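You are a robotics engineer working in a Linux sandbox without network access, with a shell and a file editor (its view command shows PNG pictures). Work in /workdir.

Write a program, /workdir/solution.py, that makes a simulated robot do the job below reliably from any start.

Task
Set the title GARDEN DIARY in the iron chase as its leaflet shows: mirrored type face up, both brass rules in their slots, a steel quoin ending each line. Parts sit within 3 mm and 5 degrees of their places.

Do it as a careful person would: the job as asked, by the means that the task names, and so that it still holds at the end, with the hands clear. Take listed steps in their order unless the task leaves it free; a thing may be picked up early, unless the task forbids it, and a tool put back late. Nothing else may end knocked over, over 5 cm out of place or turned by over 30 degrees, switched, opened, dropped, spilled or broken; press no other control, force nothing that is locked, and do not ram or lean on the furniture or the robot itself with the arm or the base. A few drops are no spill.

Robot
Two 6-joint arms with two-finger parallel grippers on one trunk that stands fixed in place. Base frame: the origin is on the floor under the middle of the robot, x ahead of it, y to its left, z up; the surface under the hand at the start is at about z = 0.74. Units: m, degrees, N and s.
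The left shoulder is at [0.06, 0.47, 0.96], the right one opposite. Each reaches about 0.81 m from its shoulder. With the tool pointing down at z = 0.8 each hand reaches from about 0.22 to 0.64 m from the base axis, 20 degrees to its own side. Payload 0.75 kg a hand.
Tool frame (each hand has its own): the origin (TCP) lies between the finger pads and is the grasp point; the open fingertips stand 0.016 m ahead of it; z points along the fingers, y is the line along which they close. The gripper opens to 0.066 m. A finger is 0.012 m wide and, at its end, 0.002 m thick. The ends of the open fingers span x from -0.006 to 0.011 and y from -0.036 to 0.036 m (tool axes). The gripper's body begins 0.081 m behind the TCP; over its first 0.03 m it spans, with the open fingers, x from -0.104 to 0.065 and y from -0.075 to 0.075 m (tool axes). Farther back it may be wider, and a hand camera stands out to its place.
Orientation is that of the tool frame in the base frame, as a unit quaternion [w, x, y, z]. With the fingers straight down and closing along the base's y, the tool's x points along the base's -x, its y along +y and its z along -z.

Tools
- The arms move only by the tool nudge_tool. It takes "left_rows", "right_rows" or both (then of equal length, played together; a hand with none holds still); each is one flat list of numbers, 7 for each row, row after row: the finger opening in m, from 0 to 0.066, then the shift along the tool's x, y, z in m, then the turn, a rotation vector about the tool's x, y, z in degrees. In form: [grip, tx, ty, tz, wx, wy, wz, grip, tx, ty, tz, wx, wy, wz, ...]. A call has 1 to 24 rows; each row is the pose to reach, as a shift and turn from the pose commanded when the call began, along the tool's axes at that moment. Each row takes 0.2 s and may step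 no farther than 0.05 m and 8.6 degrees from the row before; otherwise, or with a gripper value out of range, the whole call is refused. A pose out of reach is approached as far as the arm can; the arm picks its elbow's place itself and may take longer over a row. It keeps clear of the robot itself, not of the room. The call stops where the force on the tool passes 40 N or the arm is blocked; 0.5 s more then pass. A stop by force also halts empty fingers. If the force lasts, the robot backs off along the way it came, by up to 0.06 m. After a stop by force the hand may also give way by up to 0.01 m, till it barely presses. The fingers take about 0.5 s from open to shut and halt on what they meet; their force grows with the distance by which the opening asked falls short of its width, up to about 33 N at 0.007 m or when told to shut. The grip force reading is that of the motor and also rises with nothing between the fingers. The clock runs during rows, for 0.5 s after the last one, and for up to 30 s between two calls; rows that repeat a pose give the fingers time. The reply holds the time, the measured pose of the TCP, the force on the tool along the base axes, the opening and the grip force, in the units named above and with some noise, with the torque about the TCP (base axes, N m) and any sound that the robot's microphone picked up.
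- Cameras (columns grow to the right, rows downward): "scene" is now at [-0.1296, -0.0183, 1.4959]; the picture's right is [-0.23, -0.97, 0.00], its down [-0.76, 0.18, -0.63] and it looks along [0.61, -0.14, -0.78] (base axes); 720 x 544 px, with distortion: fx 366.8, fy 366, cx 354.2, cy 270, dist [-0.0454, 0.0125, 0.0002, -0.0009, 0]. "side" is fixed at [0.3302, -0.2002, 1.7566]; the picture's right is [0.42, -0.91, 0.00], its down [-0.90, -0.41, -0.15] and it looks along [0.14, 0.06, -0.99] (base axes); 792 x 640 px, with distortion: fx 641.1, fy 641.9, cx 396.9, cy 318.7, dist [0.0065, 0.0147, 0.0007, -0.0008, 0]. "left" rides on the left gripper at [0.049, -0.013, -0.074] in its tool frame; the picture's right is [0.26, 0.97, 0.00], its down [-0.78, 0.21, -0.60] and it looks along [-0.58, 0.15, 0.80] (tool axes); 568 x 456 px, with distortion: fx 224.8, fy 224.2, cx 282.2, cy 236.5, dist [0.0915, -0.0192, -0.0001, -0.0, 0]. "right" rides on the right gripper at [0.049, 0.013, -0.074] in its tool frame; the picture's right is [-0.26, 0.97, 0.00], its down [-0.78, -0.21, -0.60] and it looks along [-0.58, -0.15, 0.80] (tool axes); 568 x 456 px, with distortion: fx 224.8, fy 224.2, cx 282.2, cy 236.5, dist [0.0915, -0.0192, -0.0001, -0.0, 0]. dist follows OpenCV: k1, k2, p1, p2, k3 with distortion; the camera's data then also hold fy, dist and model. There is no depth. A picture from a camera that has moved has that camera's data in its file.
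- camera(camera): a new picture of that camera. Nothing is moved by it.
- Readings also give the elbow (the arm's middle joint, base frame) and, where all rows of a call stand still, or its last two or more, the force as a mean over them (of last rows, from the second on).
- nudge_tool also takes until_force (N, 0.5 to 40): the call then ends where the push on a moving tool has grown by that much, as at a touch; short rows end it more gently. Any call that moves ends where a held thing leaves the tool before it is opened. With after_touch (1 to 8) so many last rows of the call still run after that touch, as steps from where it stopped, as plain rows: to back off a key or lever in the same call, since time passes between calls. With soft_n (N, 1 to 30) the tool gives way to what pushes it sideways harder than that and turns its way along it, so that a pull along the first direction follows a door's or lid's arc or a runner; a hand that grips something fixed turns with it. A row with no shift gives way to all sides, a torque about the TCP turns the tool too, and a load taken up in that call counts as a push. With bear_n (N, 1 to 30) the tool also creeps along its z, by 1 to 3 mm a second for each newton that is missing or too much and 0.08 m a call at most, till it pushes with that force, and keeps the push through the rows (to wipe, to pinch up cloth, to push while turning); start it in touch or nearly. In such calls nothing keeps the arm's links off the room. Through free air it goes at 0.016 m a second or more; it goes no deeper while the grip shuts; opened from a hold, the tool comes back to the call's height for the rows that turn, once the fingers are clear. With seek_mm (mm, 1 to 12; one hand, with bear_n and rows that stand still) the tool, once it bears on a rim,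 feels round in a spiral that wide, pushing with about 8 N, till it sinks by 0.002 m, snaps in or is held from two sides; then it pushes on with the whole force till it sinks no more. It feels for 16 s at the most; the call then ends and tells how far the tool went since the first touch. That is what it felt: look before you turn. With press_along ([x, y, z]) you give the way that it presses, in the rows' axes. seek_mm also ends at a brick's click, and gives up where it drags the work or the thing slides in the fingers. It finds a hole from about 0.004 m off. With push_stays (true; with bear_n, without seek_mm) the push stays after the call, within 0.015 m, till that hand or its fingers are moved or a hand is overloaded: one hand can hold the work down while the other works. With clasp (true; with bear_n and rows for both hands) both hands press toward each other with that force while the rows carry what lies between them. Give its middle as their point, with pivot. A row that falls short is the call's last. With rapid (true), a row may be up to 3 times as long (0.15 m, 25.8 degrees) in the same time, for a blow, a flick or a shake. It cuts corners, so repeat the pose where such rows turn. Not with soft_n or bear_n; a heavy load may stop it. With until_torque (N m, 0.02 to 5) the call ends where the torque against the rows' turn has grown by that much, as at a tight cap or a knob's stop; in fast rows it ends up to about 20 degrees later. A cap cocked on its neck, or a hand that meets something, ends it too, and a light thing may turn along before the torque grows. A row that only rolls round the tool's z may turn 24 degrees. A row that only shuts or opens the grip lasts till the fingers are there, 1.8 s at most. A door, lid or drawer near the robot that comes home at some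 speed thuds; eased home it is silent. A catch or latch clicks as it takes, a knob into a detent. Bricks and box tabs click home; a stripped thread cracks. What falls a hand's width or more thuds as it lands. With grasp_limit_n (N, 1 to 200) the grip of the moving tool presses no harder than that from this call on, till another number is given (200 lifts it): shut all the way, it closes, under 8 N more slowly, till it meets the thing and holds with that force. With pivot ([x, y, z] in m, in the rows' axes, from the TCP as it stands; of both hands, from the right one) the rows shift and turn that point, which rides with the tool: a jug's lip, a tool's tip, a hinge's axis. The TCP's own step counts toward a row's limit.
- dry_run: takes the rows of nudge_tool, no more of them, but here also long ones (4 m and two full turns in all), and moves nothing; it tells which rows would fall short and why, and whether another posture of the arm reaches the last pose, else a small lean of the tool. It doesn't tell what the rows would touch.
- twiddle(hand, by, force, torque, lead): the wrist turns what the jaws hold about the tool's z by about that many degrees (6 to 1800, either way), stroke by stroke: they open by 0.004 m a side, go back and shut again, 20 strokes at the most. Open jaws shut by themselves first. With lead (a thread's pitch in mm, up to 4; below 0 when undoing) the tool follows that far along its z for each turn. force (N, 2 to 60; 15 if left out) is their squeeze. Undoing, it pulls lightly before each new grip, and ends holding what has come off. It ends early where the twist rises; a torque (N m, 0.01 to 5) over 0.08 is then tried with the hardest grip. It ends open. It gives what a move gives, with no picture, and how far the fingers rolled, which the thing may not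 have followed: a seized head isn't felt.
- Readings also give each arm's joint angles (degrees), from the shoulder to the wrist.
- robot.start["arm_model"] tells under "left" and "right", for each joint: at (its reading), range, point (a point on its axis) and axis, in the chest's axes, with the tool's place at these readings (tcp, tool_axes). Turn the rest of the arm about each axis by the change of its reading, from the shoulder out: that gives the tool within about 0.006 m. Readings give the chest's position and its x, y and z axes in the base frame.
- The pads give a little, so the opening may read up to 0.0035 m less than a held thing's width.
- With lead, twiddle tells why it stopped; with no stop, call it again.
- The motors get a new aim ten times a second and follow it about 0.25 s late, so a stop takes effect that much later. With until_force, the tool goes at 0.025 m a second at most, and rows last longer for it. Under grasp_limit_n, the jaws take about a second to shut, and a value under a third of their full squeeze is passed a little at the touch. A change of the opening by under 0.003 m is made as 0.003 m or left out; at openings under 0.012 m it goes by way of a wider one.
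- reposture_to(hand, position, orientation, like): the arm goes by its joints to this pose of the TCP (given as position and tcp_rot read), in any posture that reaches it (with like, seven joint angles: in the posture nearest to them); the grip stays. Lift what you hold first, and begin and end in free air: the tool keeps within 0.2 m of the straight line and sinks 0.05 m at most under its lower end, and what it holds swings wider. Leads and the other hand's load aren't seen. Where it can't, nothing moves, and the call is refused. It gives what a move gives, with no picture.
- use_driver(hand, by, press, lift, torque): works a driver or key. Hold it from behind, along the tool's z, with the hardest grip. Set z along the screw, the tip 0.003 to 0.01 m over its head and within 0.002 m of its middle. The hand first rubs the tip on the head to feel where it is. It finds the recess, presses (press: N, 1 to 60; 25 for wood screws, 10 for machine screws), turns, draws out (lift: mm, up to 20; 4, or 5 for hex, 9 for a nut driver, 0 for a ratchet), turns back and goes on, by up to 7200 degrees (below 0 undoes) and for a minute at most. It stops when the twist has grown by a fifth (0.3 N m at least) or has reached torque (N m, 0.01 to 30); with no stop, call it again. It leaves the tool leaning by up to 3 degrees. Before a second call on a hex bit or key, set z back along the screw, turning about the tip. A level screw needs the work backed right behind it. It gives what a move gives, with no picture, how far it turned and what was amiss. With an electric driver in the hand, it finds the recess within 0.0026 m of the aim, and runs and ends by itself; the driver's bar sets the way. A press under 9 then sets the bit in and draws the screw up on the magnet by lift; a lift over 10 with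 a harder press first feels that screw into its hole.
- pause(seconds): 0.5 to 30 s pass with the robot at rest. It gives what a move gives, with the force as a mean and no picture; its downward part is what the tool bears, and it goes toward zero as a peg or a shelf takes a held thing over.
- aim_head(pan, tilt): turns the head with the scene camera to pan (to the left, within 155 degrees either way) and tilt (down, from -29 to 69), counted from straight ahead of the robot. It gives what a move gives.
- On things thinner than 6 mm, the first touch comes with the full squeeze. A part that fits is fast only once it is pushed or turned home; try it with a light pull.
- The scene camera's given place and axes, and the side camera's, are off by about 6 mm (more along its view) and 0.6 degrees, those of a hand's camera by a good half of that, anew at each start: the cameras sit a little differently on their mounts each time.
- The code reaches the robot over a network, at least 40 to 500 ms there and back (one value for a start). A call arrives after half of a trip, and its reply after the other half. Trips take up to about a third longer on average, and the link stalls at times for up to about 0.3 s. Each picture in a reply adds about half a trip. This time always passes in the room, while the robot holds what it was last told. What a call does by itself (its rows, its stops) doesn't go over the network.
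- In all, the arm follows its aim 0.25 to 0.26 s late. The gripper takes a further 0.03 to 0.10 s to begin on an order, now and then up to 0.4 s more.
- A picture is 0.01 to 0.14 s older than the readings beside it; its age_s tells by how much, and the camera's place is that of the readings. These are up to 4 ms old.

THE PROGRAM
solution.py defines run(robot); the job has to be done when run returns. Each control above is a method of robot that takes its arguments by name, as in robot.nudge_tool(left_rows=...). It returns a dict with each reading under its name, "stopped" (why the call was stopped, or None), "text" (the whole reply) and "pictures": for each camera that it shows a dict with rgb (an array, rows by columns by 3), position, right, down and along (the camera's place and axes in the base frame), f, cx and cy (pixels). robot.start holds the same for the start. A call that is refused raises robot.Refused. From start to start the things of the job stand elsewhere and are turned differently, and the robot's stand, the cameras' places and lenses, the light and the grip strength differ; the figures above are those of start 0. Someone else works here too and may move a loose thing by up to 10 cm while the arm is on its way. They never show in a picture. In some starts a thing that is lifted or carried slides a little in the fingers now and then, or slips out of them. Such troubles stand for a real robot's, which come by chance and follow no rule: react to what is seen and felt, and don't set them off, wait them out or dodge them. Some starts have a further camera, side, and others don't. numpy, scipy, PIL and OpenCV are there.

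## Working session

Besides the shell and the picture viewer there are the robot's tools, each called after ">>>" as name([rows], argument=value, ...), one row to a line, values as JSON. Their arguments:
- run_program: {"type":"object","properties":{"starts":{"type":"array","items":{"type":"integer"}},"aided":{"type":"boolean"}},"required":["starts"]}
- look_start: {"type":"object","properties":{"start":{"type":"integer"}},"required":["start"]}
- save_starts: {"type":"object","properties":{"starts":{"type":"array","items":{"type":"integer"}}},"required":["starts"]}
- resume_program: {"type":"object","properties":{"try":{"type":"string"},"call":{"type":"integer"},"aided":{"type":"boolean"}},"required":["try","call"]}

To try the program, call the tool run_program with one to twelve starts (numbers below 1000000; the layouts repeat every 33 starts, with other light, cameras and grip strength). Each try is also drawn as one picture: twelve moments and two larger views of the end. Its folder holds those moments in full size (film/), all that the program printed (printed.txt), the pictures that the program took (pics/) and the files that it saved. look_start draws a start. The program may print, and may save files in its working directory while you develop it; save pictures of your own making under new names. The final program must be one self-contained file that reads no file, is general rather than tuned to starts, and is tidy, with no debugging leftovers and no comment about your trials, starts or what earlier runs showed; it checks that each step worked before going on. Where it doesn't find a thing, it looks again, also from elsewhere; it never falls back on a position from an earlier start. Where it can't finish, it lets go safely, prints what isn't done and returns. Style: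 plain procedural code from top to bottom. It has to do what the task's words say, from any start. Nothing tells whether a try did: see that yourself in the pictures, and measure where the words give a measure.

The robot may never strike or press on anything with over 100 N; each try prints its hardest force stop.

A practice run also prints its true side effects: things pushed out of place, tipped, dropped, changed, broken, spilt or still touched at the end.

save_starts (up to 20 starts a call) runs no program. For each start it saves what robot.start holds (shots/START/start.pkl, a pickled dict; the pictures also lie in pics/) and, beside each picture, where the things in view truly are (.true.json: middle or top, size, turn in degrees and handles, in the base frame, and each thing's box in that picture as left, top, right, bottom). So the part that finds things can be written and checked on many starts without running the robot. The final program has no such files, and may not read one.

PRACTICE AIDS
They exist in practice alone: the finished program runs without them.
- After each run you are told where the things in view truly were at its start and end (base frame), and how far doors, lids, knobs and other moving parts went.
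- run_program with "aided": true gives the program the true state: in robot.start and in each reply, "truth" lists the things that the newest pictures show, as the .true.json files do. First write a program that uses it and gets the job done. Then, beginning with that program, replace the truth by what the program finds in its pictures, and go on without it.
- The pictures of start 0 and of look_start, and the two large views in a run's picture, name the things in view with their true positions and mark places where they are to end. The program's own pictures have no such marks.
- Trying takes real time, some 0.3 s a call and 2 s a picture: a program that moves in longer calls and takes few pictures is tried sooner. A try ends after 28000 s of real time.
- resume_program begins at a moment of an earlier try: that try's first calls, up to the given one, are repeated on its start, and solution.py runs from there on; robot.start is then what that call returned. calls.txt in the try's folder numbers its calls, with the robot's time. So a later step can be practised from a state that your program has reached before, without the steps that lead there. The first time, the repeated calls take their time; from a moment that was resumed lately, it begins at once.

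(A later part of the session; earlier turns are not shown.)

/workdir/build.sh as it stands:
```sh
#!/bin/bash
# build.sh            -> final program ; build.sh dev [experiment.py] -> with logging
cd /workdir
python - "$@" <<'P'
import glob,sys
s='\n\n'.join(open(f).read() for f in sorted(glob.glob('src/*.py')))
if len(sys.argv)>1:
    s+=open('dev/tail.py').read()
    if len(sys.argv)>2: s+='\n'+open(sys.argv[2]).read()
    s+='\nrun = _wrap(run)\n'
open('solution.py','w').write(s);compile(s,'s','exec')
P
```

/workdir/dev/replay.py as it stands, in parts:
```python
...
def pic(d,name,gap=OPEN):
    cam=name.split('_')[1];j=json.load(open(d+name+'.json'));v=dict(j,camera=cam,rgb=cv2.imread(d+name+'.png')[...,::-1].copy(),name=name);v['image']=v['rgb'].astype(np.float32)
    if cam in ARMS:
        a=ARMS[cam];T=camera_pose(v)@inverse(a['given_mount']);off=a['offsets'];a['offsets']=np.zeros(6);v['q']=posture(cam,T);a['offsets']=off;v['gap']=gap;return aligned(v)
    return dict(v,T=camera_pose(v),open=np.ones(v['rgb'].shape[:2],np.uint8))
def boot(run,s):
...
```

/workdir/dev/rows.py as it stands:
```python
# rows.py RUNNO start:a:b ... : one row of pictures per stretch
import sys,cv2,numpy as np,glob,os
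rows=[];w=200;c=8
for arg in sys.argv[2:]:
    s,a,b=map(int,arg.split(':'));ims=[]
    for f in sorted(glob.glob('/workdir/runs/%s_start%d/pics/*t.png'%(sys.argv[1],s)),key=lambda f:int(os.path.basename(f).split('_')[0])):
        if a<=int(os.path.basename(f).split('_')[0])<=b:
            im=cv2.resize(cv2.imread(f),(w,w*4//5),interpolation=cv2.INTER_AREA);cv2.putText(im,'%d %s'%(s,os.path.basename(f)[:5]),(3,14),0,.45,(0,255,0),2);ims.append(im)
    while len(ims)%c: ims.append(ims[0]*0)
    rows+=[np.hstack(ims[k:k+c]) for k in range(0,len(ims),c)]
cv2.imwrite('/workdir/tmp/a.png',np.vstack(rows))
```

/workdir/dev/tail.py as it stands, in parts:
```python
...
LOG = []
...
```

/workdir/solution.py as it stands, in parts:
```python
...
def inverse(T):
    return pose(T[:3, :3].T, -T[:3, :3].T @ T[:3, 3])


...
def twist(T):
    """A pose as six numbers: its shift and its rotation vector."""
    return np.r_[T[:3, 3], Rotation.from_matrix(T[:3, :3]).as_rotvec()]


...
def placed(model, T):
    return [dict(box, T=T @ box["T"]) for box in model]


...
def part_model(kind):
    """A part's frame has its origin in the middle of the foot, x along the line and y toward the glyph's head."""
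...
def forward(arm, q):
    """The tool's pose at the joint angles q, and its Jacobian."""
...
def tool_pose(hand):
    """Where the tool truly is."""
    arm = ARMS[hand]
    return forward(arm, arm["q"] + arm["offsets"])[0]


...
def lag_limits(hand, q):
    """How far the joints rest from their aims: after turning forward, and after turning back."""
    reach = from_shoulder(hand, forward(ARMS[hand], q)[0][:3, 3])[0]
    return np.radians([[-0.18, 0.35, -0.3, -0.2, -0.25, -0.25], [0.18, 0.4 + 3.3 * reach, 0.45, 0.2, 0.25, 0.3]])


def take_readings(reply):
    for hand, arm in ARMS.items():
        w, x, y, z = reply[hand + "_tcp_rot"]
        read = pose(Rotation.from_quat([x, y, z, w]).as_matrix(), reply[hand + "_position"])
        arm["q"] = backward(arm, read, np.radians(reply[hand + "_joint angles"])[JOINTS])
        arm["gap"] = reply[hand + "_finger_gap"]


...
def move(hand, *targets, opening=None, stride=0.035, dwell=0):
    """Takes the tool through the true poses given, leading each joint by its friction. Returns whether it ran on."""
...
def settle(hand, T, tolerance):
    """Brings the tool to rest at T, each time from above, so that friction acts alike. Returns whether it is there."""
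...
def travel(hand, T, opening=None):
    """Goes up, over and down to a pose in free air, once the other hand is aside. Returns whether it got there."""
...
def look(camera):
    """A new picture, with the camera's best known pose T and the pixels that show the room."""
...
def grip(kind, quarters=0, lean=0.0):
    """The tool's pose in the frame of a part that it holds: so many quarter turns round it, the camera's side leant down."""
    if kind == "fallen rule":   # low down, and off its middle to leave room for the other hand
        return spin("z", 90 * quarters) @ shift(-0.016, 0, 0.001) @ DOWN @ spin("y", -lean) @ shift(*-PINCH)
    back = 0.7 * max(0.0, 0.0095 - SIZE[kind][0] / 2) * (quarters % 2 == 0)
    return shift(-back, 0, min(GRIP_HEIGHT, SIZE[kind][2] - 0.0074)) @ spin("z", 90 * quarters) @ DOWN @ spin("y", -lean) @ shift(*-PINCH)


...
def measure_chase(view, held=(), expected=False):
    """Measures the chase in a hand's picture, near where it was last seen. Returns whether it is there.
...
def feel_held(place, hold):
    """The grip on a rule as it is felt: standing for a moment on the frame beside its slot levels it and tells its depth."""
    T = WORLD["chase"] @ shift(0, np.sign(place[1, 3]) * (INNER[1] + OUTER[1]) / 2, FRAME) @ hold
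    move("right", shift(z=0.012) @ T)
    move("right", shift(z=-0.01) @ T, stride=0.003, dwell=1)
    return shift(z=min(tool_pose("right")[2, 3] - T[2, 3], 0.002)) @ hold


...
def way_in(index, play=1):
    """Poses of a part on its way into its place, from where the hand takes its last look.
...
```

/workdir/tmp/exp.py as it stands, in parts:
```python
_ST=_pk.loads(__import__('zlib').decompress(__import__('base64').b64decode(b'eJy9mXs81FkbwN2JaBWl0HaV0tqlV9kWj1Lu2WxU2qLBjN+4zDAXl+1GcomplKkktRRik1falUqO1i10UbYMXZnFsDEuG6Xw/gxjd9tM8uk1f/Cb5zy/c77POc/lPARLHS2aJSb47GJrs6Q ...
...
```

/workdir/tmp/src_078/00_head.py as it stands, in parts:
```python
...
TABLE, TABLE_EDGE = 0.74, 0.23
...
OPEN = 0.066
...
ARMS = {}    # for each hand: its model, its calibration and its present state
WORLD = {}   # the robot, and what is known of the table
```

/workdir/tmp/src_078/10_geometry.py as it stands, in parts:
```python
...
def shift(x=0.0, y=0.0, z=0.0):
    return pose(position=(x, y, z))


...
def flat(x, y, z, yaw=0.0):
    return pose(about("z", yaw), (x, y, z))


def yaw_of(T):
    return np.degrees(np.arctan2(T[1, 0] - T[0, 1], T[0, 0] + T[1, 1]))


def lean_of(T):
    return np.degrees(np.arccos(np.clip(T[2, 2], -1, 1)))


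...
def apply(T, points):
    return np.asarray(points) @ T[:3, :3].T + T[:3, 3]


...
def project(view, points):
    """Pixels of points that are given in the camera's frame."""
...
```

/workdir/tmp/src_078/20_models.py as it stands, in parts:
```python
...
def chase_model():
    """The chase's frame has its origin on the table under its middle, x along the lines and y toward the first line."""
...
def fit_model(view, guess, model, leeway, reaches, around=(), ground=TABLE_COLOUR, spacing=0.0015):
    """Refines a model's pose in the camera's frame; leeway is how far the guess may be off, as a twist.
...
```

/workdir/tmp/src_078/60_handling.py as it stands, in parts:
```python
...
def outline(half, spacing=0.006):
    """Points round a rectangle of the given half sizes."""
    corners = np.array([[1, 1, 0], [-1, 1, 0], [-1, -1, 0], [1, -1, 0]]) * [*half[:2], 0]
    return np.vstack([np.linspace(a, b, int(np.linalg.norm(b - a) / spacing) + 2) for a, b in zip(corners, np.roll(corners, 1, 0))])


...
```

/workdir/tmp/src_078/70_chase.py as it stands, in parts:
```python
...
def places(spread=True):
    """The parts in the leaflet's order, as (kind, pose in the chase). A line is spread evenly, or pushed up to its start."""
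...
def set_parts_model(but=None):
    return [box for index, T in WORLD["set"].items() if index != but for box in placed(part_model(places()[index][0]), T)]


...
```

```bash
cd /workdir && export OPENBLAS_NUM_THREADS=1 && cat > dev/embed2.py <<'E'
# embed2.py RUN START x y yaw NSET -> python code with _ST built from a run's pics
import sys;exec(open('/workdir/dev/replay.py').read());import base64,zlib
run,s=sys.argv[1],int(sys.argv[2]);x,y,yaw,n=map(float,sys.argv[3:7])
d,names,S=boot(run,s)
WORLD['chase']=flat(x/1000,y/1000,TABLE,yaw)
WORLD['set']={i:places(spread=False)[i][1] for i in range(int(n))}
print("_ST=_pk.loads(__import__('zlib').decompress(__import__('base64').b64decode(%r)))"%base64.b64encode(zlib.compress(pickle.dumps(dict(arms=ARMS,world={k:v for k,v in WORLD.items() if k!='robot'})))))
E
cat > tmp/c1.py <<'E'
exec(open('/workdir/dev/replay.py').read())
np.set_printoptions(precision=3,suppress=True)
d,names,S=boot('080',505)
print(WORLD['chase'][:3,3],yaw_of(WORLD['chase']))
print([n for n in names if 395<int(n.split('_')[0])<500])
print(np.degrees(ARMS['right']['offsets']))
E
python tmp/c1.py; python dev/rows.py 080 505:405:500; cat src/60_handling.py | head -150
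```

```text
[ 0.52  -0.099  0.74 ] -81.52525901269635
['402_right', '411_right', '420_right', '430_right', '441_right', '449_right', '460_right', '476_right', '479_right', '484_right', '496_right', '498_right']
[ 0.    -0.096 -0.213 -3.276  0.624  0.189]
# ---------------------------------------------------------------- taking parts up and putting them down

def grip(kind, quarters=0, lean=0.0):
    """The tool's pose in the frame of a part that it holds: so many quarter turns round it, the camera's side leant down."""
    if kind == "fallen rule":   # low down, and off its middle to leave room for the other hand
        return spin("z", 90 * quarters) @ shift(-0.016, 0, 0.001) @ DOWN @ spin("y", -lean) @ shift(*-PINCH)
    back = 0.7 * max(0.0, 0.0095 - SIZE[kind][0] / 2) * (quarters % 2 == 0)
    return shift(-back, 0, min(GRIP_HEIGHT, SIZE[kind][2] - 0.0074)) @ spin("z", 90 * quarters) @ DOWN @ spin("y", -lean) @ shift(*-PINCH)


def width_held(kind, hold):
    return np.abs(hold[:3, 1]) @ SIZE[kind]


def outline(half, spacing=0.006):
    """Points round a rectangle of the given half sizes."""
    corners = np.array([[1, 1, 0], [-1, 1, 0], [-1, -1, 0], [1, -1, 0]]) * [*half[:2], 0]
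    return np.vstack([np.linspace(a, b, int(np.linalg.norm(b - a) / spacing) + 2) for a, b in zip(corners, np.roll(corners, 1, 0))])


def clearance(points, T, half):
    """The least distance of points from a rectangle, seen from above; negative if one lies inside."""
    beyond = np.abs((points[:, :2] - T[:2, 3]) @ T[:2, :2]) - np.asarray(half)[:2]
    return np.min(np.linalg.norm(np.maximum(beyond, 0), axis=1) + np.minimum(beyond.max(1), 0), initial=1.0)


def footprints(*but):
    """The loose parts as rectangles."""
    return [(part["T"], np.array(SIZE[part["kind"]]) / 2) for part in WORLD["loose"] if not any(part is other for other in but)]


def rims():
    """The trays' rims as rectangles."""
    x, y = np.array(TRAY) / 2
    sides = ((shift(x - 0.0025), (0.0025, y)), (shift(0, y - 0.0025), (x, 0.0025)))
    return [(tray @ spin("z", half) @ T, size) for tray in WORLD["trays"].values() for half in (0, 180) for T, size in sides]


def hand_room(T, opening, things, height=0.034):
    """How far the open fingers and the camera at the pose T stay from rectangles of a height, which is that of type if none is given."""
    edges = np.vstack([np.linspace(FINGER_END[a], FINGER_END[b], 6) for a, b in ((1, 0), (3, 4), (1, 3))])
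    points = apply(T, np.vstack([CAMERA_BROW, *(finger_points(edges, side, opening) for side in (-1, 1))]))
    points = points[points[:, 2] < TABLE + height]
    return min((clearance(points, *rectangle) for rectangle in things), default=1.0)


def room_beside(parts, T, opening):
    """How much room the fingers have beside these parts. On their way to shutting they must not meet a tray's rim either."""
    return min(hand_room(T, opening, footprints(*parts) + [(WORLD["chase"], OUTER)]),
               *(hand_room(T, gap, rims(), TRAY_RIM) for gap in np.arange(opening, 0, -0.008)))


def easiest_grasp(parts, ignoring=()):
    """The easiest way for either hand to take one of these parts, or None.

    The plain grasp is the one in which parts are set. Others come in leant or askew, and the jaws turn the part straight."""
    ways = [(-100, "right", number, 0, 0, 0, 1) for number in range(len(parts))]
    for number, part in enumerate(parts):
        short = part["kind"] not in RULES
        ways += [(abs(lean) + 2.5 * abs(skew) + 8 * (quarters % 2) - 20 * spare + 35 * (hand == "left"),
                  hand, number, quarters, lean, skew, spare)
                 for hand in HANDS for quarters in range(0, 4, 2 - short) for lean in (0, 10, -10, 20, -20, 30, -30, 40, 45)
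                 for skew in (0, 12, -12, 24, -24)[:1 + 4 * short] for spare in (1, -1.5) if lean >= 0 or part["kind"] != "fallen rule"]
    for cost, hand, number, quarters, lean, skew, spare in sorted(ways):
        part = parts[number]
        hold = grip(part["kind"], quarters, lean)
        T = part["T"] @ spin("z", skew) @ hold
        if reachable(hand, T, spare) and reachable(hand, lifted(T), spare):
            span = width_held(part["kind"], spin("z", skew) @ hold)
            for opening in (span + 0.018, span + 0.011):
                if room_beside([part, *ignoring], T, opening) > 0.003:
                    return dict(hand=hand, part=part, hold=hold, T=T, opening=opening, plain=cost == -100)
    return None


def take(hand, part, T, hold):
    """Lowers the open hand round a part and shuts it. Returns the grip as it truly is, or None if the hand stays empty."""
    opening = ARMS[hand]["opening"]
    T = shift(z=max(0, ground_at(T[:3, 3])[0] - 0.001 - apply(T, PINCH)[2])) @ T
    if not (move(hand, shift(z=0.024) @ T) and settle(hand, T, 0.002)):
        return None
    truly = inverse(T @ inverse(hold)) @ tool_pose(hand)
    if not shut_on(hand, part["kind"], hold):
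        move(hand, opening=opening)
        return None
    forget(part)
    return centred(truly, hold)


def pick(grasp):
    """Takes a part after a last look at it; if it is not there as known, notes what is. Returns the grip, or None."""
    hand, part, hold, T, opening = (grasp[key] for key in ("hand", "part", "hold", "T", "opening"))
    kind, from_part = part["kind"], inverse(part["T"]) @ T
    for rise in np.array([1, 2]) * HOVER + HOVER * (kind in RULES):
        hover = shift(*0.025 * (kind in RULES) * T[:2, 0], rise) @ T
        if not travel(hand, hover if reachable(hand, hover) else shift(z=HOVER) @ T, opening):
            return None
        view = look(hand)
        if seen := [(other, view["T"] @ fit["T"]) for other, fit in parts_in(view, kinds_with(family(kind)), near=part)]:
            break
    else:
        WORLD["missed"].append(part)
    fresh = note_part(*seen[0]) if seen else None
    forget(part)
    if fresh is None or fresh["kind"] != kind:
        note_parts_in(view, family(kind))
        return None
    T = fresh["T"] @ from_part
    if abs(wrap(yaw_of(fresh["T"]) - yaw_of(part["T"]))) > 10 or not reachable(hand, T, -2) or room_beside([fresh], T, opening) < 0.001:
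        return None
    return take(hand, fresh, T, hold)


def centred(truly, hold):
    """A grip once the jaws have shut: they leave the part its errors along and round the line between them only."""
    miss = twist(inverse(hold) @ truly)
    return hold @ untwist(miss * [1, 0, 1, 0, 1, 0])


def laden(hand):
    return ARMS[hand]["opening"] == 0 and ARMS[hand]["gap"] > 0.004


def holds(hand, kind, hold):
    return -0.0045 < ARMS[hand]["gap"] - width_held(kind, hold) < 0.002


def shut_on(hand, kind, hold):
    """Shuts the fingers. Returns whether they hold the part."""
    move(hand, opening=0)
    ARMS[hand]["load"] = kind, hold
    return holds(hand, kind, hold)


def free_spot(hand, kind, hold, takings, shunned):
    """A pose on the bare table where a hand can put a part down and the right hand can take it in one of these grips, or None."""
    half = np.array(SIZE[kind][:2]) / 2 + (0, 0.016)
    things = footprints() + [(WORLD["chase"], OUTER)] + [(tray, np.array(TRAY) / 2) for tray in WORLD["trays"].values()]
    things += [(T, (0.02, 0.02)) for T in shunned]
    for taking in takings:
        spots = []
        for x, y, yaw in itertools.product(np.arange(0.26, 0.46, 0.015), np.arange(-0.45, 0.2, 0.015), range(-180, 180, 30)):
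            T = flat(x, y, TABLE, yaw)
            reaches = [from_shoulder(h, apply(T @ g, (0, 0, -0.2)))[0] for h, g in ((hand, hold), ("right", taking))]
            if max(reaches) < 0.58:
                points = apply(T, outline(half, 0.015))
                room = min(points[:, 0].min() - TABLE_EDGE, *(clearance(points, *thing) for thing in things))
                spots.append((max(*reaches, 0.5) - 3 * min(room, 0.025) + 1e-5 * abs(yaw), room, x, y, yaw))
        for _, room, x, y, yaw in sorted(spots):
            T = flat(x, y, TABLE, yaw)
```

View /workdir/tmp/a.png

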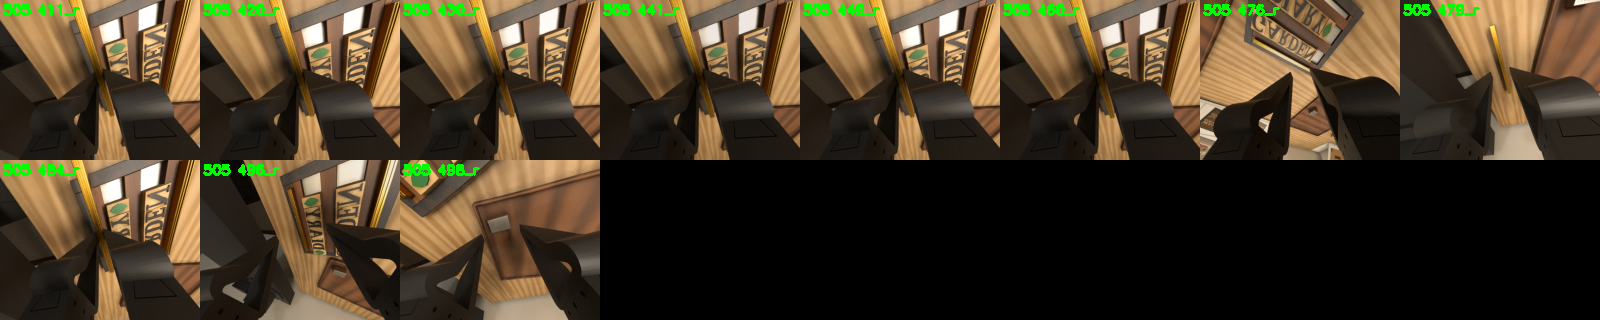

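```bash
cd /workdir && export OPENBLAS_NUM_THREADS=1 && cat > tmp/step_body.py <<'E'
def _boot(robot):
    ARMS.update(_ST['arms']); WORLD.update(_ST['world']); WORLD.update(robot=robot, working='right')
    take_readings(robot.pause(seconds=0.5))
    for h, a in ARMS.items():
        a['aim'] = forward(a, a['q'] - lag_limits(h, a['q']).mean(0))[0]
    ARMS['right'].update(opening=0, load=('rule', grip('rule')))
def _show(tag, index, hold, want=None):
    place = places()[index][1]
    def f(T):
        t = twist(inverse(WORLD['chase'] @ place) @ T @ inverse(hold)); return np.round(np.r_[t[:3] * 1000, np.degrees(t[3:])], 1)
    r = [e for e in LOG if e['k'] == 'call' and 'right_force' in e['r']][-1]
    print(tag, WORLD['robot'].n, f(want) if want is not None else '', f(tool_pose('right')), 'F', np.round(np.array(r['r']['right_force']) @ WORLD['chase'][:3, :3]), 'gap %.1f' % (ARMS['right']['gap'] * 1000))
def run(robot):
    _boot(robot)
    index, hold = 14, grip('rule')
    place = places()[index][1]
    for k in range(3):
        view = look('right')
        print(measure_chase(view, placed(placed(part_model('rule'), inverse(hold)), tool_pose('right')), True), WORLD['chase'][:3, 3] * 1000, yaw_of(WORLD['chase']))
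    for stepwise in (0, 1):
        travel('right', way_in(index)[0] @ hold)
        view = look('right')
        print(measure_chase(view, placed(placed(part_model('rule'), inverse(hold)), tool_pose('right')), True), WORLD['chase'][:3, 3] * 1000, yaw_of(WORLD['chase']))
        hold = feel_held(place, hold)
        _show('felt', index, hold); print(twist(hold @ inverse(grip('rule')))[:3] * 1000)
        first, *rest = (T @ hold for T in way_in(index)[1:])
        print('settle', settle('right', first, 0.0015)); _show('first', index, hold, first)
        print(np.degrees(ARMS['right']['q']))
        if stepwise:
            for T in rest:
                look('right')
                move('right', T, stride=0.002, dwell=1); _show('step', index, hold, T)
        else:
            move('right', *rest, stride=0.002, dwell=1); _show('all', index, hold, rest[-1])
        look('right')
E
(python dev/embed2.py 080 505 367 -113 -84 14; cat tmp/step_body.py) > tmp/exp.py && ./build.sh dev tmp/exp.py && tail -3 solution.py
```

```text
        look('right')

run = _wrap(run)
```

>>> resume_program(try="080_start505", call=366, aided=true)

```text
start 505: the program ran to its end; ended at 912 s after 44 calls; force stops 1, the hardest at 40 N; side effects: chase is still touched; rule is still touched; picture: runs/082_start505/film.png
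truly, at the start (base frame, m): iron chase middle [0.529, -0.101, 0.748], turned -82.0 degrees; letter g type middle [0.574, 0.155, 0.756], turned -96.0 degrees; letter a type middle [0.467, -0.285, 0.756], turned -109.0 degrees; letter r type middle [0.64, 0.1, 0.756], turned -98.0 degrees; letter d type middle [0.521, -0.353, 0.756], turned -97.0 degrees; letter e type middle [0.507, 0.211, 0.756], turned -88.0 degrees; letter n type middle [0.388, -0.322, 0.756], turned -104.0 degrees; leaf ornament middle [0.376, -0.375, 0.756], turned -110.0 degrees; letter d type middle [0.505, 0.103, 0.756], turned -92.0 degrees; letter i type middle [0.533, -0.3, 0.756], turned -99.0 degrees; letter a type middle [0.575, 0.209, 0.756], turned -90.0 degrees; letter r type middle [0.442, -0.39, 0.756], turned -105.0 degrees; letter y type middle [0.506, 0.157, 0.756], turned -91.0 degrees; leaf ornament middle [0.454, -0.338, 0.756], turned -105.0 degrees; brass rule middle [0.452, -0.444, 0.756], turned -13.0 degrees; steel quoin middle [0.572, 0.101, 0.755], turned -96.0 degrees
truly, at the end (base frame, m): iron chase middle [0.368, -0.11, 0.748], turned -86.0 degrees; letter g type middle [0.401, -0.178, 0.758], turned -86.0 degrees; letter a type middle [0.399, -0.152, 0.758], turned -86.0 degrees; letter r type middle [0.341, -0.104, 0.758], turned -86.0 degrees; letter d type middle [0.395, -0.107, 0.758], turned -86.0 degrees; letter e type middle [0.394, -0.086, 0.758], turned -86.0 degrees; letter n type middle [0.392, -0.064, 0.758], turned -86.0 degrees; leaf ornament middle [0.347, -0.185, 0.758], turned -86.0 degrees; letter d type middle [0.345, -0.165, 0.758], turned -86.0 degrees; letter i type middle [0.344, -0.148, 0.758], turned -86.0 degrees; letter a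 type middle [0.342, -0.127, 0.758], turned -86.0 degrees; letter r type middle [0.397, -0.128, 0.758], turned -86.0 degrees; letter y type middle [0.339, -0.083, 0.758], turned -86.0 degrees; leaf ornament middle [0.338, -0.063, 0.758], turned -86.0 degrees; brass rule middle [0.431, -0.105, 0.758], turned -86.0 degrees; steel quoin middle [0.572, 0.101, 0.755], turned -96.0 degrees
True [ 360.91 -116.22  746.24] -86.80439080186564
True [ 360.65 -116.28  746.29] -86.88818445410561
False [ 360.65 -116.28  746.29] -86.88818445410561
False [ 360.65 -116.28  746.29] -86.88818445410561
felt 8  [ -0.2 -11.3  10.   -0.2  -0.3   0. ] F [ 1. -0.  1.] gap 7.6
[  0.     0.   -10.79]
settle True
first 9 [-8.9  5.5 26.8 16.1  9.3 -0.2] [-8.5  4.2 26.4 15.8  9.2 -0.3] F [-0.  0.  0.] gap 7.6
[ 59.77  22.92 117.44 -16.98  23.27 164.22]
all 13 [-1.  -0.  -1.3  0.   0.   0. ] [-4.8  5.7  6.   1.   0.7  0.2] F [ 5. -2. 10.] gap 7.6
False [ 360.65 -116.28  746.29] -86.88818445410561
felt 18  [ -2.  -12.1  10.    0.2   0.3   0.1] F [ 0. -0.  2.] gap 7.6
[  0.     0.   -20.42]
settle True
first 19 [-8.9  5.5 26.8 16.1  9.3 -0.2] [-9.   5.6 27.6 16.1  9.5 -0. ] F [-2.  1.  1.] gap 7.6
[ 59.41  24.5  116.95 -18.06  21.74 164.76]
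step 21 [-8.9  4.5 21.8 16.1  9.3 -0.2] [-9.4  5.2 22.9 16.2  9.4  0.5] F [-0. -1.  3.] gap 7.6
step 23 [-8.9 -6.5 15.8 16.1  9.3 -0.2] [-9.9 -5.2 17.5 16.4  9.6  0. ] F [-1.  1.  2.] gap 7.6
step 25 [-8.9 -3.7 13.6  8.   9.5 -0.1] [-9.  -1.7 16.2  8.4  9.3 -0. ] F [ 4. -3.  4.] gap 7.6
step 27 [-9.1 -1.   8.2 -0.   8.8 -0. ] [-10.2  -0.1  16.4   0.3   9.2  -0.1] F [11. -8. 16.] gap 7.6
step 29 [ 8.4 -1.   6.  -0.   5.6 -0. ] [-6.4 -0.7 16.1  1.2  7.6  0.7] F [-8.  2. 11.] gap 7.6
step 31 [ 8.  -2.   0.7  0.   0.   0. ] [-6.4 -0.5 15.3  1.2  2.2  0.5] F [ 4. -6. 21.] gap 7.6
STOPPED 33 stopped in row 10 (right hand): the force on the tool passed its limit at 40 N (the readings are from after th
step 33 [-12.   -2.    0.7   0.    0.    0. ] [-6.8 -0.3 15.5  0.2 -0.2  0.2] F [ 1. -1.  5.] gap 7.6
step 35 [10.  -2.   0.7  0.   0.   0. ] [-6.4 -0.6 15.3  1.5  2.5  0.8] F [-6.  1. 16.] gap 7.6
step 37 [ 8.  -0.  -4.3  0.   0.   0. ] [-6.4 -0.6 15.1  1.5  2.4  1.3] F [ 1. -5. 27.] gap 7.6
step 39 [-9.  -0.  -4.3  0.   0.   0. ] [-12.8   3.7  15.3   1.    1.4   0.3] F [14. -9. 27.] gap 7.6
step 41 [ 7.  -0.  -4.3  0.   0.   0. ] [-12.5   3.4  15.7   2.1   3.5   0.7] F [-8.  2. 20.] gap 7.6
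step 43 [-1.  -0.  -1.3  0.   0.   0. ] [-10.7   4.7  15.7   1.4   1.9   0.3] F [ 5. -6. 18.] gap 7.6
calls 44 pics 19 real 117 cpu 2
```

```bash
cd /workdir && export OPENBLAS_NUM_THREADS=1 && ls dev; grep -n "^def " src/10_geometry.py src/20_models.py src/30_find.py; sed -n '/^def chase_model/,/^def [a-z]*_/p' src/20_models.py; sed -n '/^def fit_model/,/^def [a-z]*_/p' src/*.py
```

```text
__pycache__
ag.py
crop.py
edit.py
embed.py
embed2.py
endp.py
endv.py
fit.py
kin.py
load.py
logs.py
meas.py
mkexp.sh
ov.py
pics.py
plot.py
rep.py
replay.py
rows.py
seq.py
slips.py
stress.py
stress2.py
sum.py
tail.py
tr.py
vis.py
src/10_geometry.py:3:def turn(vector):
src/10_geometry.py:8:def about(axis, degrees):
src/10_geometry.py:12:def pose(rotation=np.eye(3), position=(0, 0, 0)):
src/10_geometry.py:18:def shift(x=0.0, y=0.0, z=0.0):
src/10_geometry.py:22:def spin(axis, degrees):
src/10_geometry.py:26:def flat(x, y, z, yaw=0.0):
src/10_geometry.py:30:def yaw_of(T):
src/10_geometry.py:34:def lean_of(T):
src/10_geometry.py:38:def wrap(degrees, period=360.0):
src/10_geometry.py:42:def inverse(T):
src/10_geometry.py:46:def apply(T, points):
src/10_geometry.py:50:def twist(T):
src/10_geometry.py:55:def untwist(six):
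src/10_geometry.py:59:def apart(A, B):
src/10_geometry.py:64:def squared_up(matrix):
src/10_geometry.py:69:def project(view, points):
src/10_geometry.py:80:def rays(view, pixels):
src/10_geometry.py:88:def sample(image, pixels, outside=0):
src/20_models.py:3:def block(low, high, colours, relief=None):
src/20_models.py:9:def placed(model, T):
src/20_models.py:13:def glyph_outlines(kind):
src/20_models.py:18:def glyph_stencil(kind):
src/20_models.py:24:def part_model(kind):
src/20_models.py:33:def chase_model():
src/20_models.py:45:def tray_model():
src/20_models.py:49:def cast(eye, directions, model, ground):
src/20_models.py:71:def edge_points(model, spacing):
src/20_models.py:93:def brightness(colours):
src/20_models.py:97:def greyness(colours):
src/20_models.py:102:def inkiness(colours):
src/20_models.py:107:def goldenness(colours):
src/20_models.py:111:def yellowness(colours):
src/20_models.py:116:def outlined(colours, model):
src/20_models.py:122:def match_edges(view, T, edges, scene, ground, reach):
src/20_models.py:165:def fit_model(view, guess, model, leeway, reaches, around=(), ground=TABLE_COLOUR, spacing=0.0015):
src/20_models.py:193:def share_of(fit, chosen):
src/30_find.py:3:def grid(xs, ys, z):
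src/30_find.py:7:def overhead(view, xs, ys, z):
src/30_find.py:16:def templates(kind, step):
src/30_find.py:48:def scan(view, kind, xs, ys, z, least):
src/30_find.py:76:def finger_points(points, side, opening):
src/30_find.py:80:def past_fingers(view, mount, opening, margin):
def chase_model():
    """The chase's frame has its origin on the table under its middle, x along the lines and y toward the first line."""
    model = [block([-INNER[0], -INNER[1], 0], [*INNER, BED], BED_COLOURS),
             block([-INNER[0], -CHANNEL[0], 0], [INNER[0], CHANNEL[0], STRIP], FURNITURE),
             block([INNER[0], -OUTER[1], 0], [*OUTER, FRAME], IRON),
             block([-INNER[0], INNER[1], 0], [INNER[0], OUTER[1], FRAME], IRON),
             block([-INNER[0], CHANNEL[1], 0], [INNER[0], SLOT[0], STRIP], FURNITURE),
             block([SLOT_END, SLOT[0], 0], [INNER[0], SLOT[1], STRIP], FURNITURE),
             block([-INNER[0], SLOT[0], 0], [-SLOT_END, SLOT[1], STRIP], FURNITURE)]
    return model + placed(model[2:], spin("z", 180))


def tray_model():
def fit_model(view, guess, model, leeway, reaches, around=(), ground=TABLE_COLOUR, spacing=0.0015):
    """Refines a model's pose in the camera's frame; leeway is how far the guess may be off, as a twist.

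    Returns the pose with its information matrix, the visible points of the edges, and which and how many of them agree."""
    edges, T = edge_points(model, spacing), guess
    prior = np.diag(1 / np.square(leeway))
    for reach in reaches:
        sought, agree, pixels, normals = match_edges(view, T, edges, [*model, *around], ground, reach)
        points = edges[0][sought[agree]]
        if len(points) < 8:
            T, agree, information = guess, agree & False, np.zeros((6, 6))
            break

        def misses(T):
            return ((project(view, apply(T, points)) - pixels) * normals).sum(1)

        for _ in range(5):
            miss = misses(T)
            slope = np.stack([(misses(T @ untwist(step)) - miss) / 1e-5 for step in np.eye(6) * 1e-5], 1)
            spread = max(0.6, 0.4 * (reach - 1), 1.5 * np.median(np.abs(miss)))
            weight = 1 / (1 + (miss / spread) ** 2) ** 2 / spread ** 2
            information = slope.T @ (slope * weight[:, None])
            T = T @ untwist(-np.linalg.solve(information + prior, slope.T @ (weight * miss) + prior @ twist(inverse(guess) @ T)))
        agree[agree] = np.abs(misses(T)) < 0.8
    return dict(T=T, information=information, points=edges[0][sought], directions=edges[1][sought], agree=agree,
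                count=int(agree.sum()), share=agree.sum() / max(1, len(agree)))


def share_of(fit, chosen):
```

View /workdir/runs/082_start505/film.png

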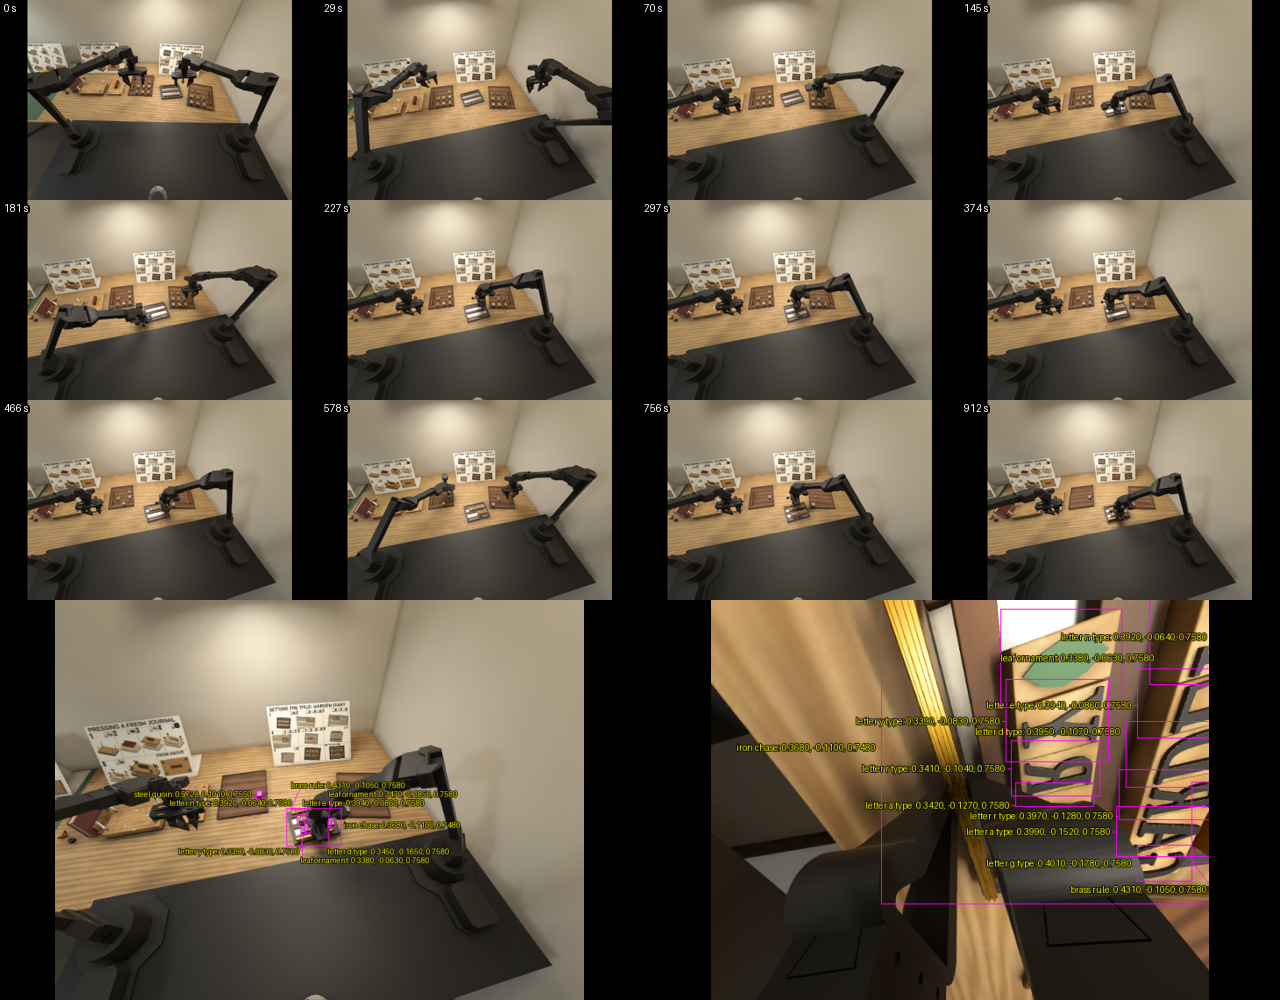

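```bash
cd /workdir && export OPENBLAS_NUM_THREADS=1 && cat dev/ov.py | head -30; cat > tmp/c2.py <<'E'
import sys;exec(open('/workdir/dev/replay.py').read())
np.set_printoptions(precision=1,suppress=True,linewidth=200)
run,s,x,y,yaw,a,b=sys.argv[1],*map(int,sys.argv[2:8])
d,names,S=boot(run,s)
WORLD['set']={i:places(spread=False)[i][1] for i in range(14)}
base=flat(x/1000,y/1000,TABLE,yaw)
for n in names:
    if not(a<=int(n.split('_')[0])<=b and 'right' in n): continue
    v=pic(d,n);ARMS['right']['q']=v['q'];T=tool_pose('right')
    rel=inverse(base)@T
    if np.linalg.norm(rel[:2,3])>0.15: continue
    g=v['image'].mean(2)
    best=[]
    for gap in (0.0076,OPEN):
        v=pic(d,n,gap)
        held=placed(placed(part_model('rule'),inverse(grip('rule'))),T) if gap<0.01 else []
        for dx,dy,dz in [(0,0,0),(8,0,0),(-8,0,0),(0,8,0),(0,-8,0),(0,0,-7),(6,0,-7),(0,0,7)]:
            guess=shift(dx/1000,dy/1000,dz/1000)@base
            for k in range(2):
                fit=fit_model(v,inverse(v['T'])@guess,chase_model(),(0.006,0.006,0.002,0.008,0.008,0.06),(10,5,2),set_parts_model()+placed(held,inverse(guess)),spacing=0.003)
                C=v['T']@fit['T'];guess=flat(*C[:3,3],yaw_of(C))
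            best.append((fit['count'],fit['share'],gap,C))
    best.sort(key=lambda b:-b[0])
    c,sh,gap,C=best[0]
    print(n,'tool',rel[:3,3]*1000,'q',np.degrees(v['q']).round(),'|',c,round(sh,2),C[:3,3]*1000,round(yaw_of(C),1),round(lean_of(C),1))
E
python tmp/c2.py 080 505 367 -113 -84 350 500
```

```text
# ov.py RUN n1,n2 [scale] [cols] : views with the last chase fit (and part fits) of that call drawn in
import sys;sys.path.insert(0,'/workdir/dev');from load import *;load(globals());from logs import *
L=getlog(sys.argv[1]);ns=[int(x) for x in sys.argv[2].split(',')];f=float(sys.argv[3]) if len(sys.argv)>3 else 1;cols=int(sys.argv[4]) if len(sys.argv)>4 else min(3,len(ns))
V={e['n']:e for e in L['log'] if e['k']=='view'};ims=[]
for n in ns:
    im=cv2.resize(cv2.imdecode(V[n]['png'],1)[:,:,::-1],None,fx=f,fy=f,interpolation=cv2.INTER_CUBIC);cv2.putText(im,str(n),(5,20),0,.6,(0,255,0),2)
    fits=[e for e in L['log'] if e['k']=='fit' and e['n']==n and e['what']=='chase'][-1:]
    for e in fits:
        m=chase_model()[2:];m=[dict(b,T=b['T']@shift(z=b['half'][2]),half=b['half']*[1,1,1e-6]) for b in m]
        for p in project(V[n]['v'],apply(e['T'],edge_points(m,0.004)[0])): cv2.circle(im,tuple(int(round((c+.5)*f-.5)) for c in p),1,(255,255,0),-1)
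    ims.append(cv2.resize(im,(int(568*f),int(456*f))))
while len(ims)%cols: ims.append(ims[0]*0)
cv2.imwrite('/workdir/tmp/a.png',np.vstack([np.hstack(ims[k:k+cols]) for k in range(0,len(ims),cols)]))
355_right tool [-54.9 -19.6  71.3] q [ 58.  36.  86.  -3.  53. 148.] | 266 0.51 [ 373.6 -115.4  743.8] -86.8 0.6
363_right tool [-43.7 -17.2  79.8] q [ 54.  37.  83.   4.  60. 141.] | 366 0.65 [ 374.1 -115.3  744.1] -86.7 0.5
370_right tool [-24.8  66.8  73.3] q [ 48.  40.  78.  -2.  52. 138.] | 240 0.56 [ 374.1 -115.1  744.1] -86.7 0.9
383_right tool [-22.3  28.  116.8] q [ 56.  29.  93. -21.  46. 157.] | 339 0.68 [ 373.5 -115.1  744.1] -86.8 0.7
402_right tool [-138.8    9.9   95.5] q [  59.   57.   41.    3.   82. -122.] | 161 0.57 [ 373.1 -117.   742. ] -86.9 0.3
411_right tool [-27.5 -55.9  75.9] q [ 59.  27. 101.  -4.  43. 151.] | 127 0.56 [ 373.5 -115.4  744.3] -86.9 0.8
420_right tool [-32.2 -55.   64.9] q [ 59.  29. 100.  -3.  43. 150.] | 123 0.57 [ 373.2 -115.4  743.8] -86.8 0.8
430_right tool [-31.1 -52.8  68.6] q [ 59.  29. 101.  -3.  42. 150.] | 133 0.28 [ 373.3 -115.5  744. ] -86.8 0.9
441_right tool [-30.  -52.9  69.7] q [ 58.  28. 101.  -3.  42. 150.] | 134 0.5 [ 373.2 -115.7  744.2] -86.6 0.8
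449_right tool [-32.5 -53.1  68.6] q [ 59.  29. 100.  -3.  43. 150.] | 127 0.53 [ 372.8 -115.9  743.9] -86.4 0.9
460_right tool [-29.5 -54.   68.8] q [ 59.  28. 101.  -3.  42. 150.] | 127 0.27 [ 373.1 -116.4  744.1] -86.4 0.9
476_right tool [-17.   42.3 148.9] q [47. 36. 70.  4. 74. -1.] | 301 0.7 [ 373.1 -118.   743.7] -86.0 0.7
484_right tool [-25.2 -57.9  73. ] q [ 59.  27. 102.  -4.  43. 150.] | 130 0.29 [ 372.3 -117.   744.1] -86.0 0.8
496_right tool [-19.1 -13.4 113.1] q [ 46.  43.  68.  19.  86. 128.] | 202 0.45 [ 373.1 -118.2  743.6] -85.7 0.5
```

```bash
cd /workdir && export OPENBLAS_NUM_THREADS=1 && sed -i 's/x,y,yaw,n=map(float,sys.argv\[3:7\])/x,y,z,yaw,n=map(float,sys.argv[3:8])/; s/flat(x\/1000,y\/1000,TABLE,yaw)/flat(x\/1000,y\/1000,z\/1000,yaw)/; s/x y yaw NSET/x y z yaw NSET (pose from tmp\/c2.py)/' dev/embed2.py && sed -i 's/for k in range(3):/for k in range(1):/' tmp/step_body.py && python dev/embed2.py 080 505 373.5 -115.2 744.1 -86.8 14 > tmp/st505.py; cat tmp/st505.py tmp/step_body.py > tmp/exp.py && ./build.sh dev tmp/exp.py
```

```text
(no output)
```

>>> resume_program(try="080_start505", call=366)

```text
start 505: the program ran to its end; ended at 903 s after 43 calls; force stops 2, the hardest at 40 N; side effects: chase is still touched; rule is still touched; picture: runs/083_start505/film.png
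truly, at the start (base frame, m): iron chase middle [0.529, -0.101, 0.748], turned -82.0 degrees; letter g type middle [0.574, 0.155, 0.756], turned -96.0 degrees; letter a type middle [0.467, -0.285, 0.756], turned -109.0 degrees; letter r type middle [0.64, 0.1, 0.756], turned -98.0 degrees; letter d type middle [0.521, -0.353, 0.756], turned -97.0 degrees; letter e type middle [0.507, 0.211, 0.756], turned -88.0 degrees; letter n type middle [0.388, -0.322, 0.756], turned -104.0 degrees; leaf ornament middle [0.376, -0.375, 0.756], turned -110.0 degrees; letter d type middle [0.505, 0.103, 0.756], turned -92.0 degrees; letter i type middle [0.533, -0.3, 0.756], turned -99.0 degrees; letter a type middle [0.575, 0.209, 0.756], turned -90.0 degrees; letter r type middle [0.442, -0.39, 0.756], turned -105.0 degrees; letter y type middle [0.506, 0.157, 0.756], turned -91.0 degrees; leaf ornament middle [0.454, -0.338, 0.756], turned -105.0 degrees; brass rule middle [0.452, -0.444, 0.756], turned -13.0 degrees; steel quoin middle [0.572, 0.101, 0.755], turned -96.0 degrees
truly, at the end (base frame, m): iron chase middle [0.368, -0.111, 0.748], turned -85.0 degrees; letter g type middle [0.401, -0.178, 0.758], turned -85.0 degrees; letter a type middle [0.398, -0.152, 0.758], turned -85.0 degrees; letter r type middle [0.34, -0.105, 0.758], turned -85.0 degrees; letter d type middle [0.395, -0.107, 0.758], turned -85.0 degrees; letter e type middle [0.393, -0.087, 0.758], turned -85.0 degrees; letter n type middle [0.391, -0.064, 0.758], turned -86.0 degrees; leaf ornament middle [0.347, -0.187, 0.758], turned -85.0 degrees; letter d type middle [0.345, -0.167, 0.758], turned -85.0 degrees; letter i type middle [0.344, -0.149, 0.758], turned -85.0 degrees; letter a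 type middle [0.342, -0.129, 0.758], turned -85.0 degrees; letter r type middle [0.397, -0.129, 0.758], turned -85.0 degrees; letter y type middle [0.338, -0.084, 0.758], turned -85.0 degrees; leaf ornament middle [0.337, -0.064, 0.758], turned -85.0 degrees; brass rule middle [0.43, -0.105, 0.758], turned -85.0 degrees; steel quoin middle [0.572, 0.101, 0.755], turned -96.0 degrees
True [ 373.84 -115.39  743.52] -87.00634527862667
True [ 373.38 -115.42  743.92] -86.80964363254718
felt 6  [  0.4 -11.2  10.   -0.4  -0.2  -0. ] F [ 2. -1.  1.] gap 7.6
[  0.     0.   -10.78]
settle True
first 7 [-8.9  5.5 26.8 16.1  9.3 -0.2] [-9.1  5.  26.7 16.   9.3 -0.3] F [-0.  1.  1.] gap 7.6
[ 57.59  24.21 115.14 -12.99  23.9  158.4 ]
STOPPED 11 stopped in row 2 (right hand): the force on the tool passed its limit at 40 N (the readings are from after the
all 11 [-1.  -0.  -1.3  0.   0.   0. ] [ 0.4  0.5  7.2 -0.3 -0.8  0.1] F [0. 0. 5.] gap 7.6
True [ 372.89 -115.77  744.26] -86.54981551639374
felt 16  [-3.4 -8.4 10.1  0.6  1.2  0.3] F [ 5. -4. 16.] gap 7.6
[  0.     0.   -11.59]
settle True
first 18 [-8.9  5.5 26.8 16.1  9.3 -0.2] [-8.8  6.  27.5 16.3  9.4 -0.5] F [-1.  1.  0.] gap 7.6
[ 57.52  24.11 115.23 -13.32  23.83 158.62]
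step 20 [-8.9  4.5 21.8 16.1  9.3 -0.2] [-8.6  3.3 21.6 15.9  9.3 -0.2] F [ 1. -2.  1.] gap 7.6
step 22 [-8.9 -6.5 15.8 16.1  9.3 -0.2] [-8.5 -2.5 17.7 16.4  9.5  0.8] F [-1.  3.  2.] gap 7.6
step 24 [-8.9 -3.7 13.6  8.   9.5 -0.1] [-8.2 -1.  14.7  8.2  9.4  0.4] F [ 4. -2.  1.] gap 7.6
step 26 [-9.1 -1.   8.2  0.   8.8 -0. ] [-8.9  0.1  9.3 -0.2  8.8  0. ] F [ 4. -4.  2.] gap 7.6
step 28 [ 8.4 -1.   6.   0.   5.6 -0. ] [ 0.7  0.1 10.2  0.5  6.7  0.2] F [-13.   7.  -9.] gap 7.6
step 30 [ 8.  -2.   0.7  0.   0.   0. ] [ 1.3 -0.2  7.6  0.6  0.8  0.2] F [ 1. -2.  4.] gap 7.6
step 32 [-12.   -2.    0.7   0.    0.    0. ] [ 0.1  0.7  7.8 -0.7 -1.4  0. ] F [ 23. -15.  25.] gap 7.3
step 34 [10.  -2.   0.7  0.   0.   0. ] [1.6 0.  7.8 0.5 1.2 0.3] F [-10.   6.  -2.] gap 7.6
step 36 [ 8.  -0.  -4.3  0.   0.   0. ] [1.6 0.2 7.5 0.7 1.  0.3] F [ 2. -5. 19.] gap 7.6
STOPPED 38 stopped in row 10 (right hand): the force on the tool passed its limit at 40 N (the readings are from after th
step 38 [-9.  -0.  -4.3  0.   0.   0. ] [ 0.3  0.5  7.6 -0.3 -1.1  0.2] F [-2. -0.  6.] gap 7.3
step 40 [ 7.  -0.  -4.3  0.   0.   0. ] [0.2 0.7 7.6 0.5 0.9 0.3] F [ 1. -3. 19.] gap 7.6
step 42 [-1.  -0.  -1.3  0.   0.   0. ] [-0.1  0.7  7.7  0.1  0.5  0.2] F [12. -7. 11.] gap 7.6
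calls 43 pics 17 real 95 cpu 1
```

```bash
cd /workdir && export OPENBLAS_NUM_THREADS=1 && cat > tmp/c3.py <<'E'
import sys;exec(open('/workdir/dev/replay.py').read())
d,names,S=boot('080',505);ims=[]
for n in ('411_right','420_right','484_right'):
    v=pic(d,n,0.0076);f=2
    im=cv2.resize(v['rgb'][...,::-1],None,fx=f,fy=f,interpolation=cv2.INTER_CUBIC)
    im=np.clip(255*(im/255.)**0.7,0,255).astype(np.uint8)
    for dz,c in ((0,(255,255,0)),(-0.011,(0,0,255))):
        T=inverse(shift(z=dz)@grip('rule')@ARMS['right']['mount'])
        P=outline((0.075,0.004),0.004)+[0,0,0.023]
        for p in project(v,apply(T,P)): cv2.circle(im,tuple(int(round((x+.5)*f-.5)) for x in p),1,c,-1)
    ims.append(im[:,250:750])
cv2.imwrite('/workdir/tmp/a.png',np.hstack(ims))
E
python tmp/c3.py; sed -n '/^def note_part(/,/^def [a-z]*_/p;/^def ground_at/,/^def [a-z]*/p;/^def upright/,/^def [a-z]*/p' src/*.py
```

```text
def ground_at(point):
    """Height and colour of what a loose part stands on."""
    if any(within(tray, np.array(TRAY) / 2, point) for tray in WORLD["trays"].values()):
        return TABLE + TRAY_FLOOR, TRAY_COLOUR
    return TABLE, TABLE_COLOUR


def chase_in(view, wood):
def upright(T):
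    return flat(*T[:2, 3], ground_at(T[:3, 3])[0], yaw_of(T))


def known(kind):
def note_part(kind, T, merit=np.inf):
    """Enters a part in the list of loose ones, unless something else has been seen better in that place."""
    rivals = [p for p in WORLD["loose"] if apart(p["T"], T) < (0.06 if p["kind"] in RULES and kind in RULES else 0.014)]
    if any(rival["merit"] > merit for rival in rivals):
        return None
    for rival in rivals:
        forget(rival)
    usual = yaw_of(rivals[0]["T"]) if rivals else yaw_of(T) if merit == np.inf else -90
    if kind in EITHER_WAY and abs(wrap(yaw_of(T) - usual)) > 90:
        T = T @ spin("z", 180)
    WORLD["loose"].append(dict(kind=kind, T=T, merit=min(merit, 1000)))
    return WORLD["loose"][-1]


def note_parts_in(view, sought=None):
```

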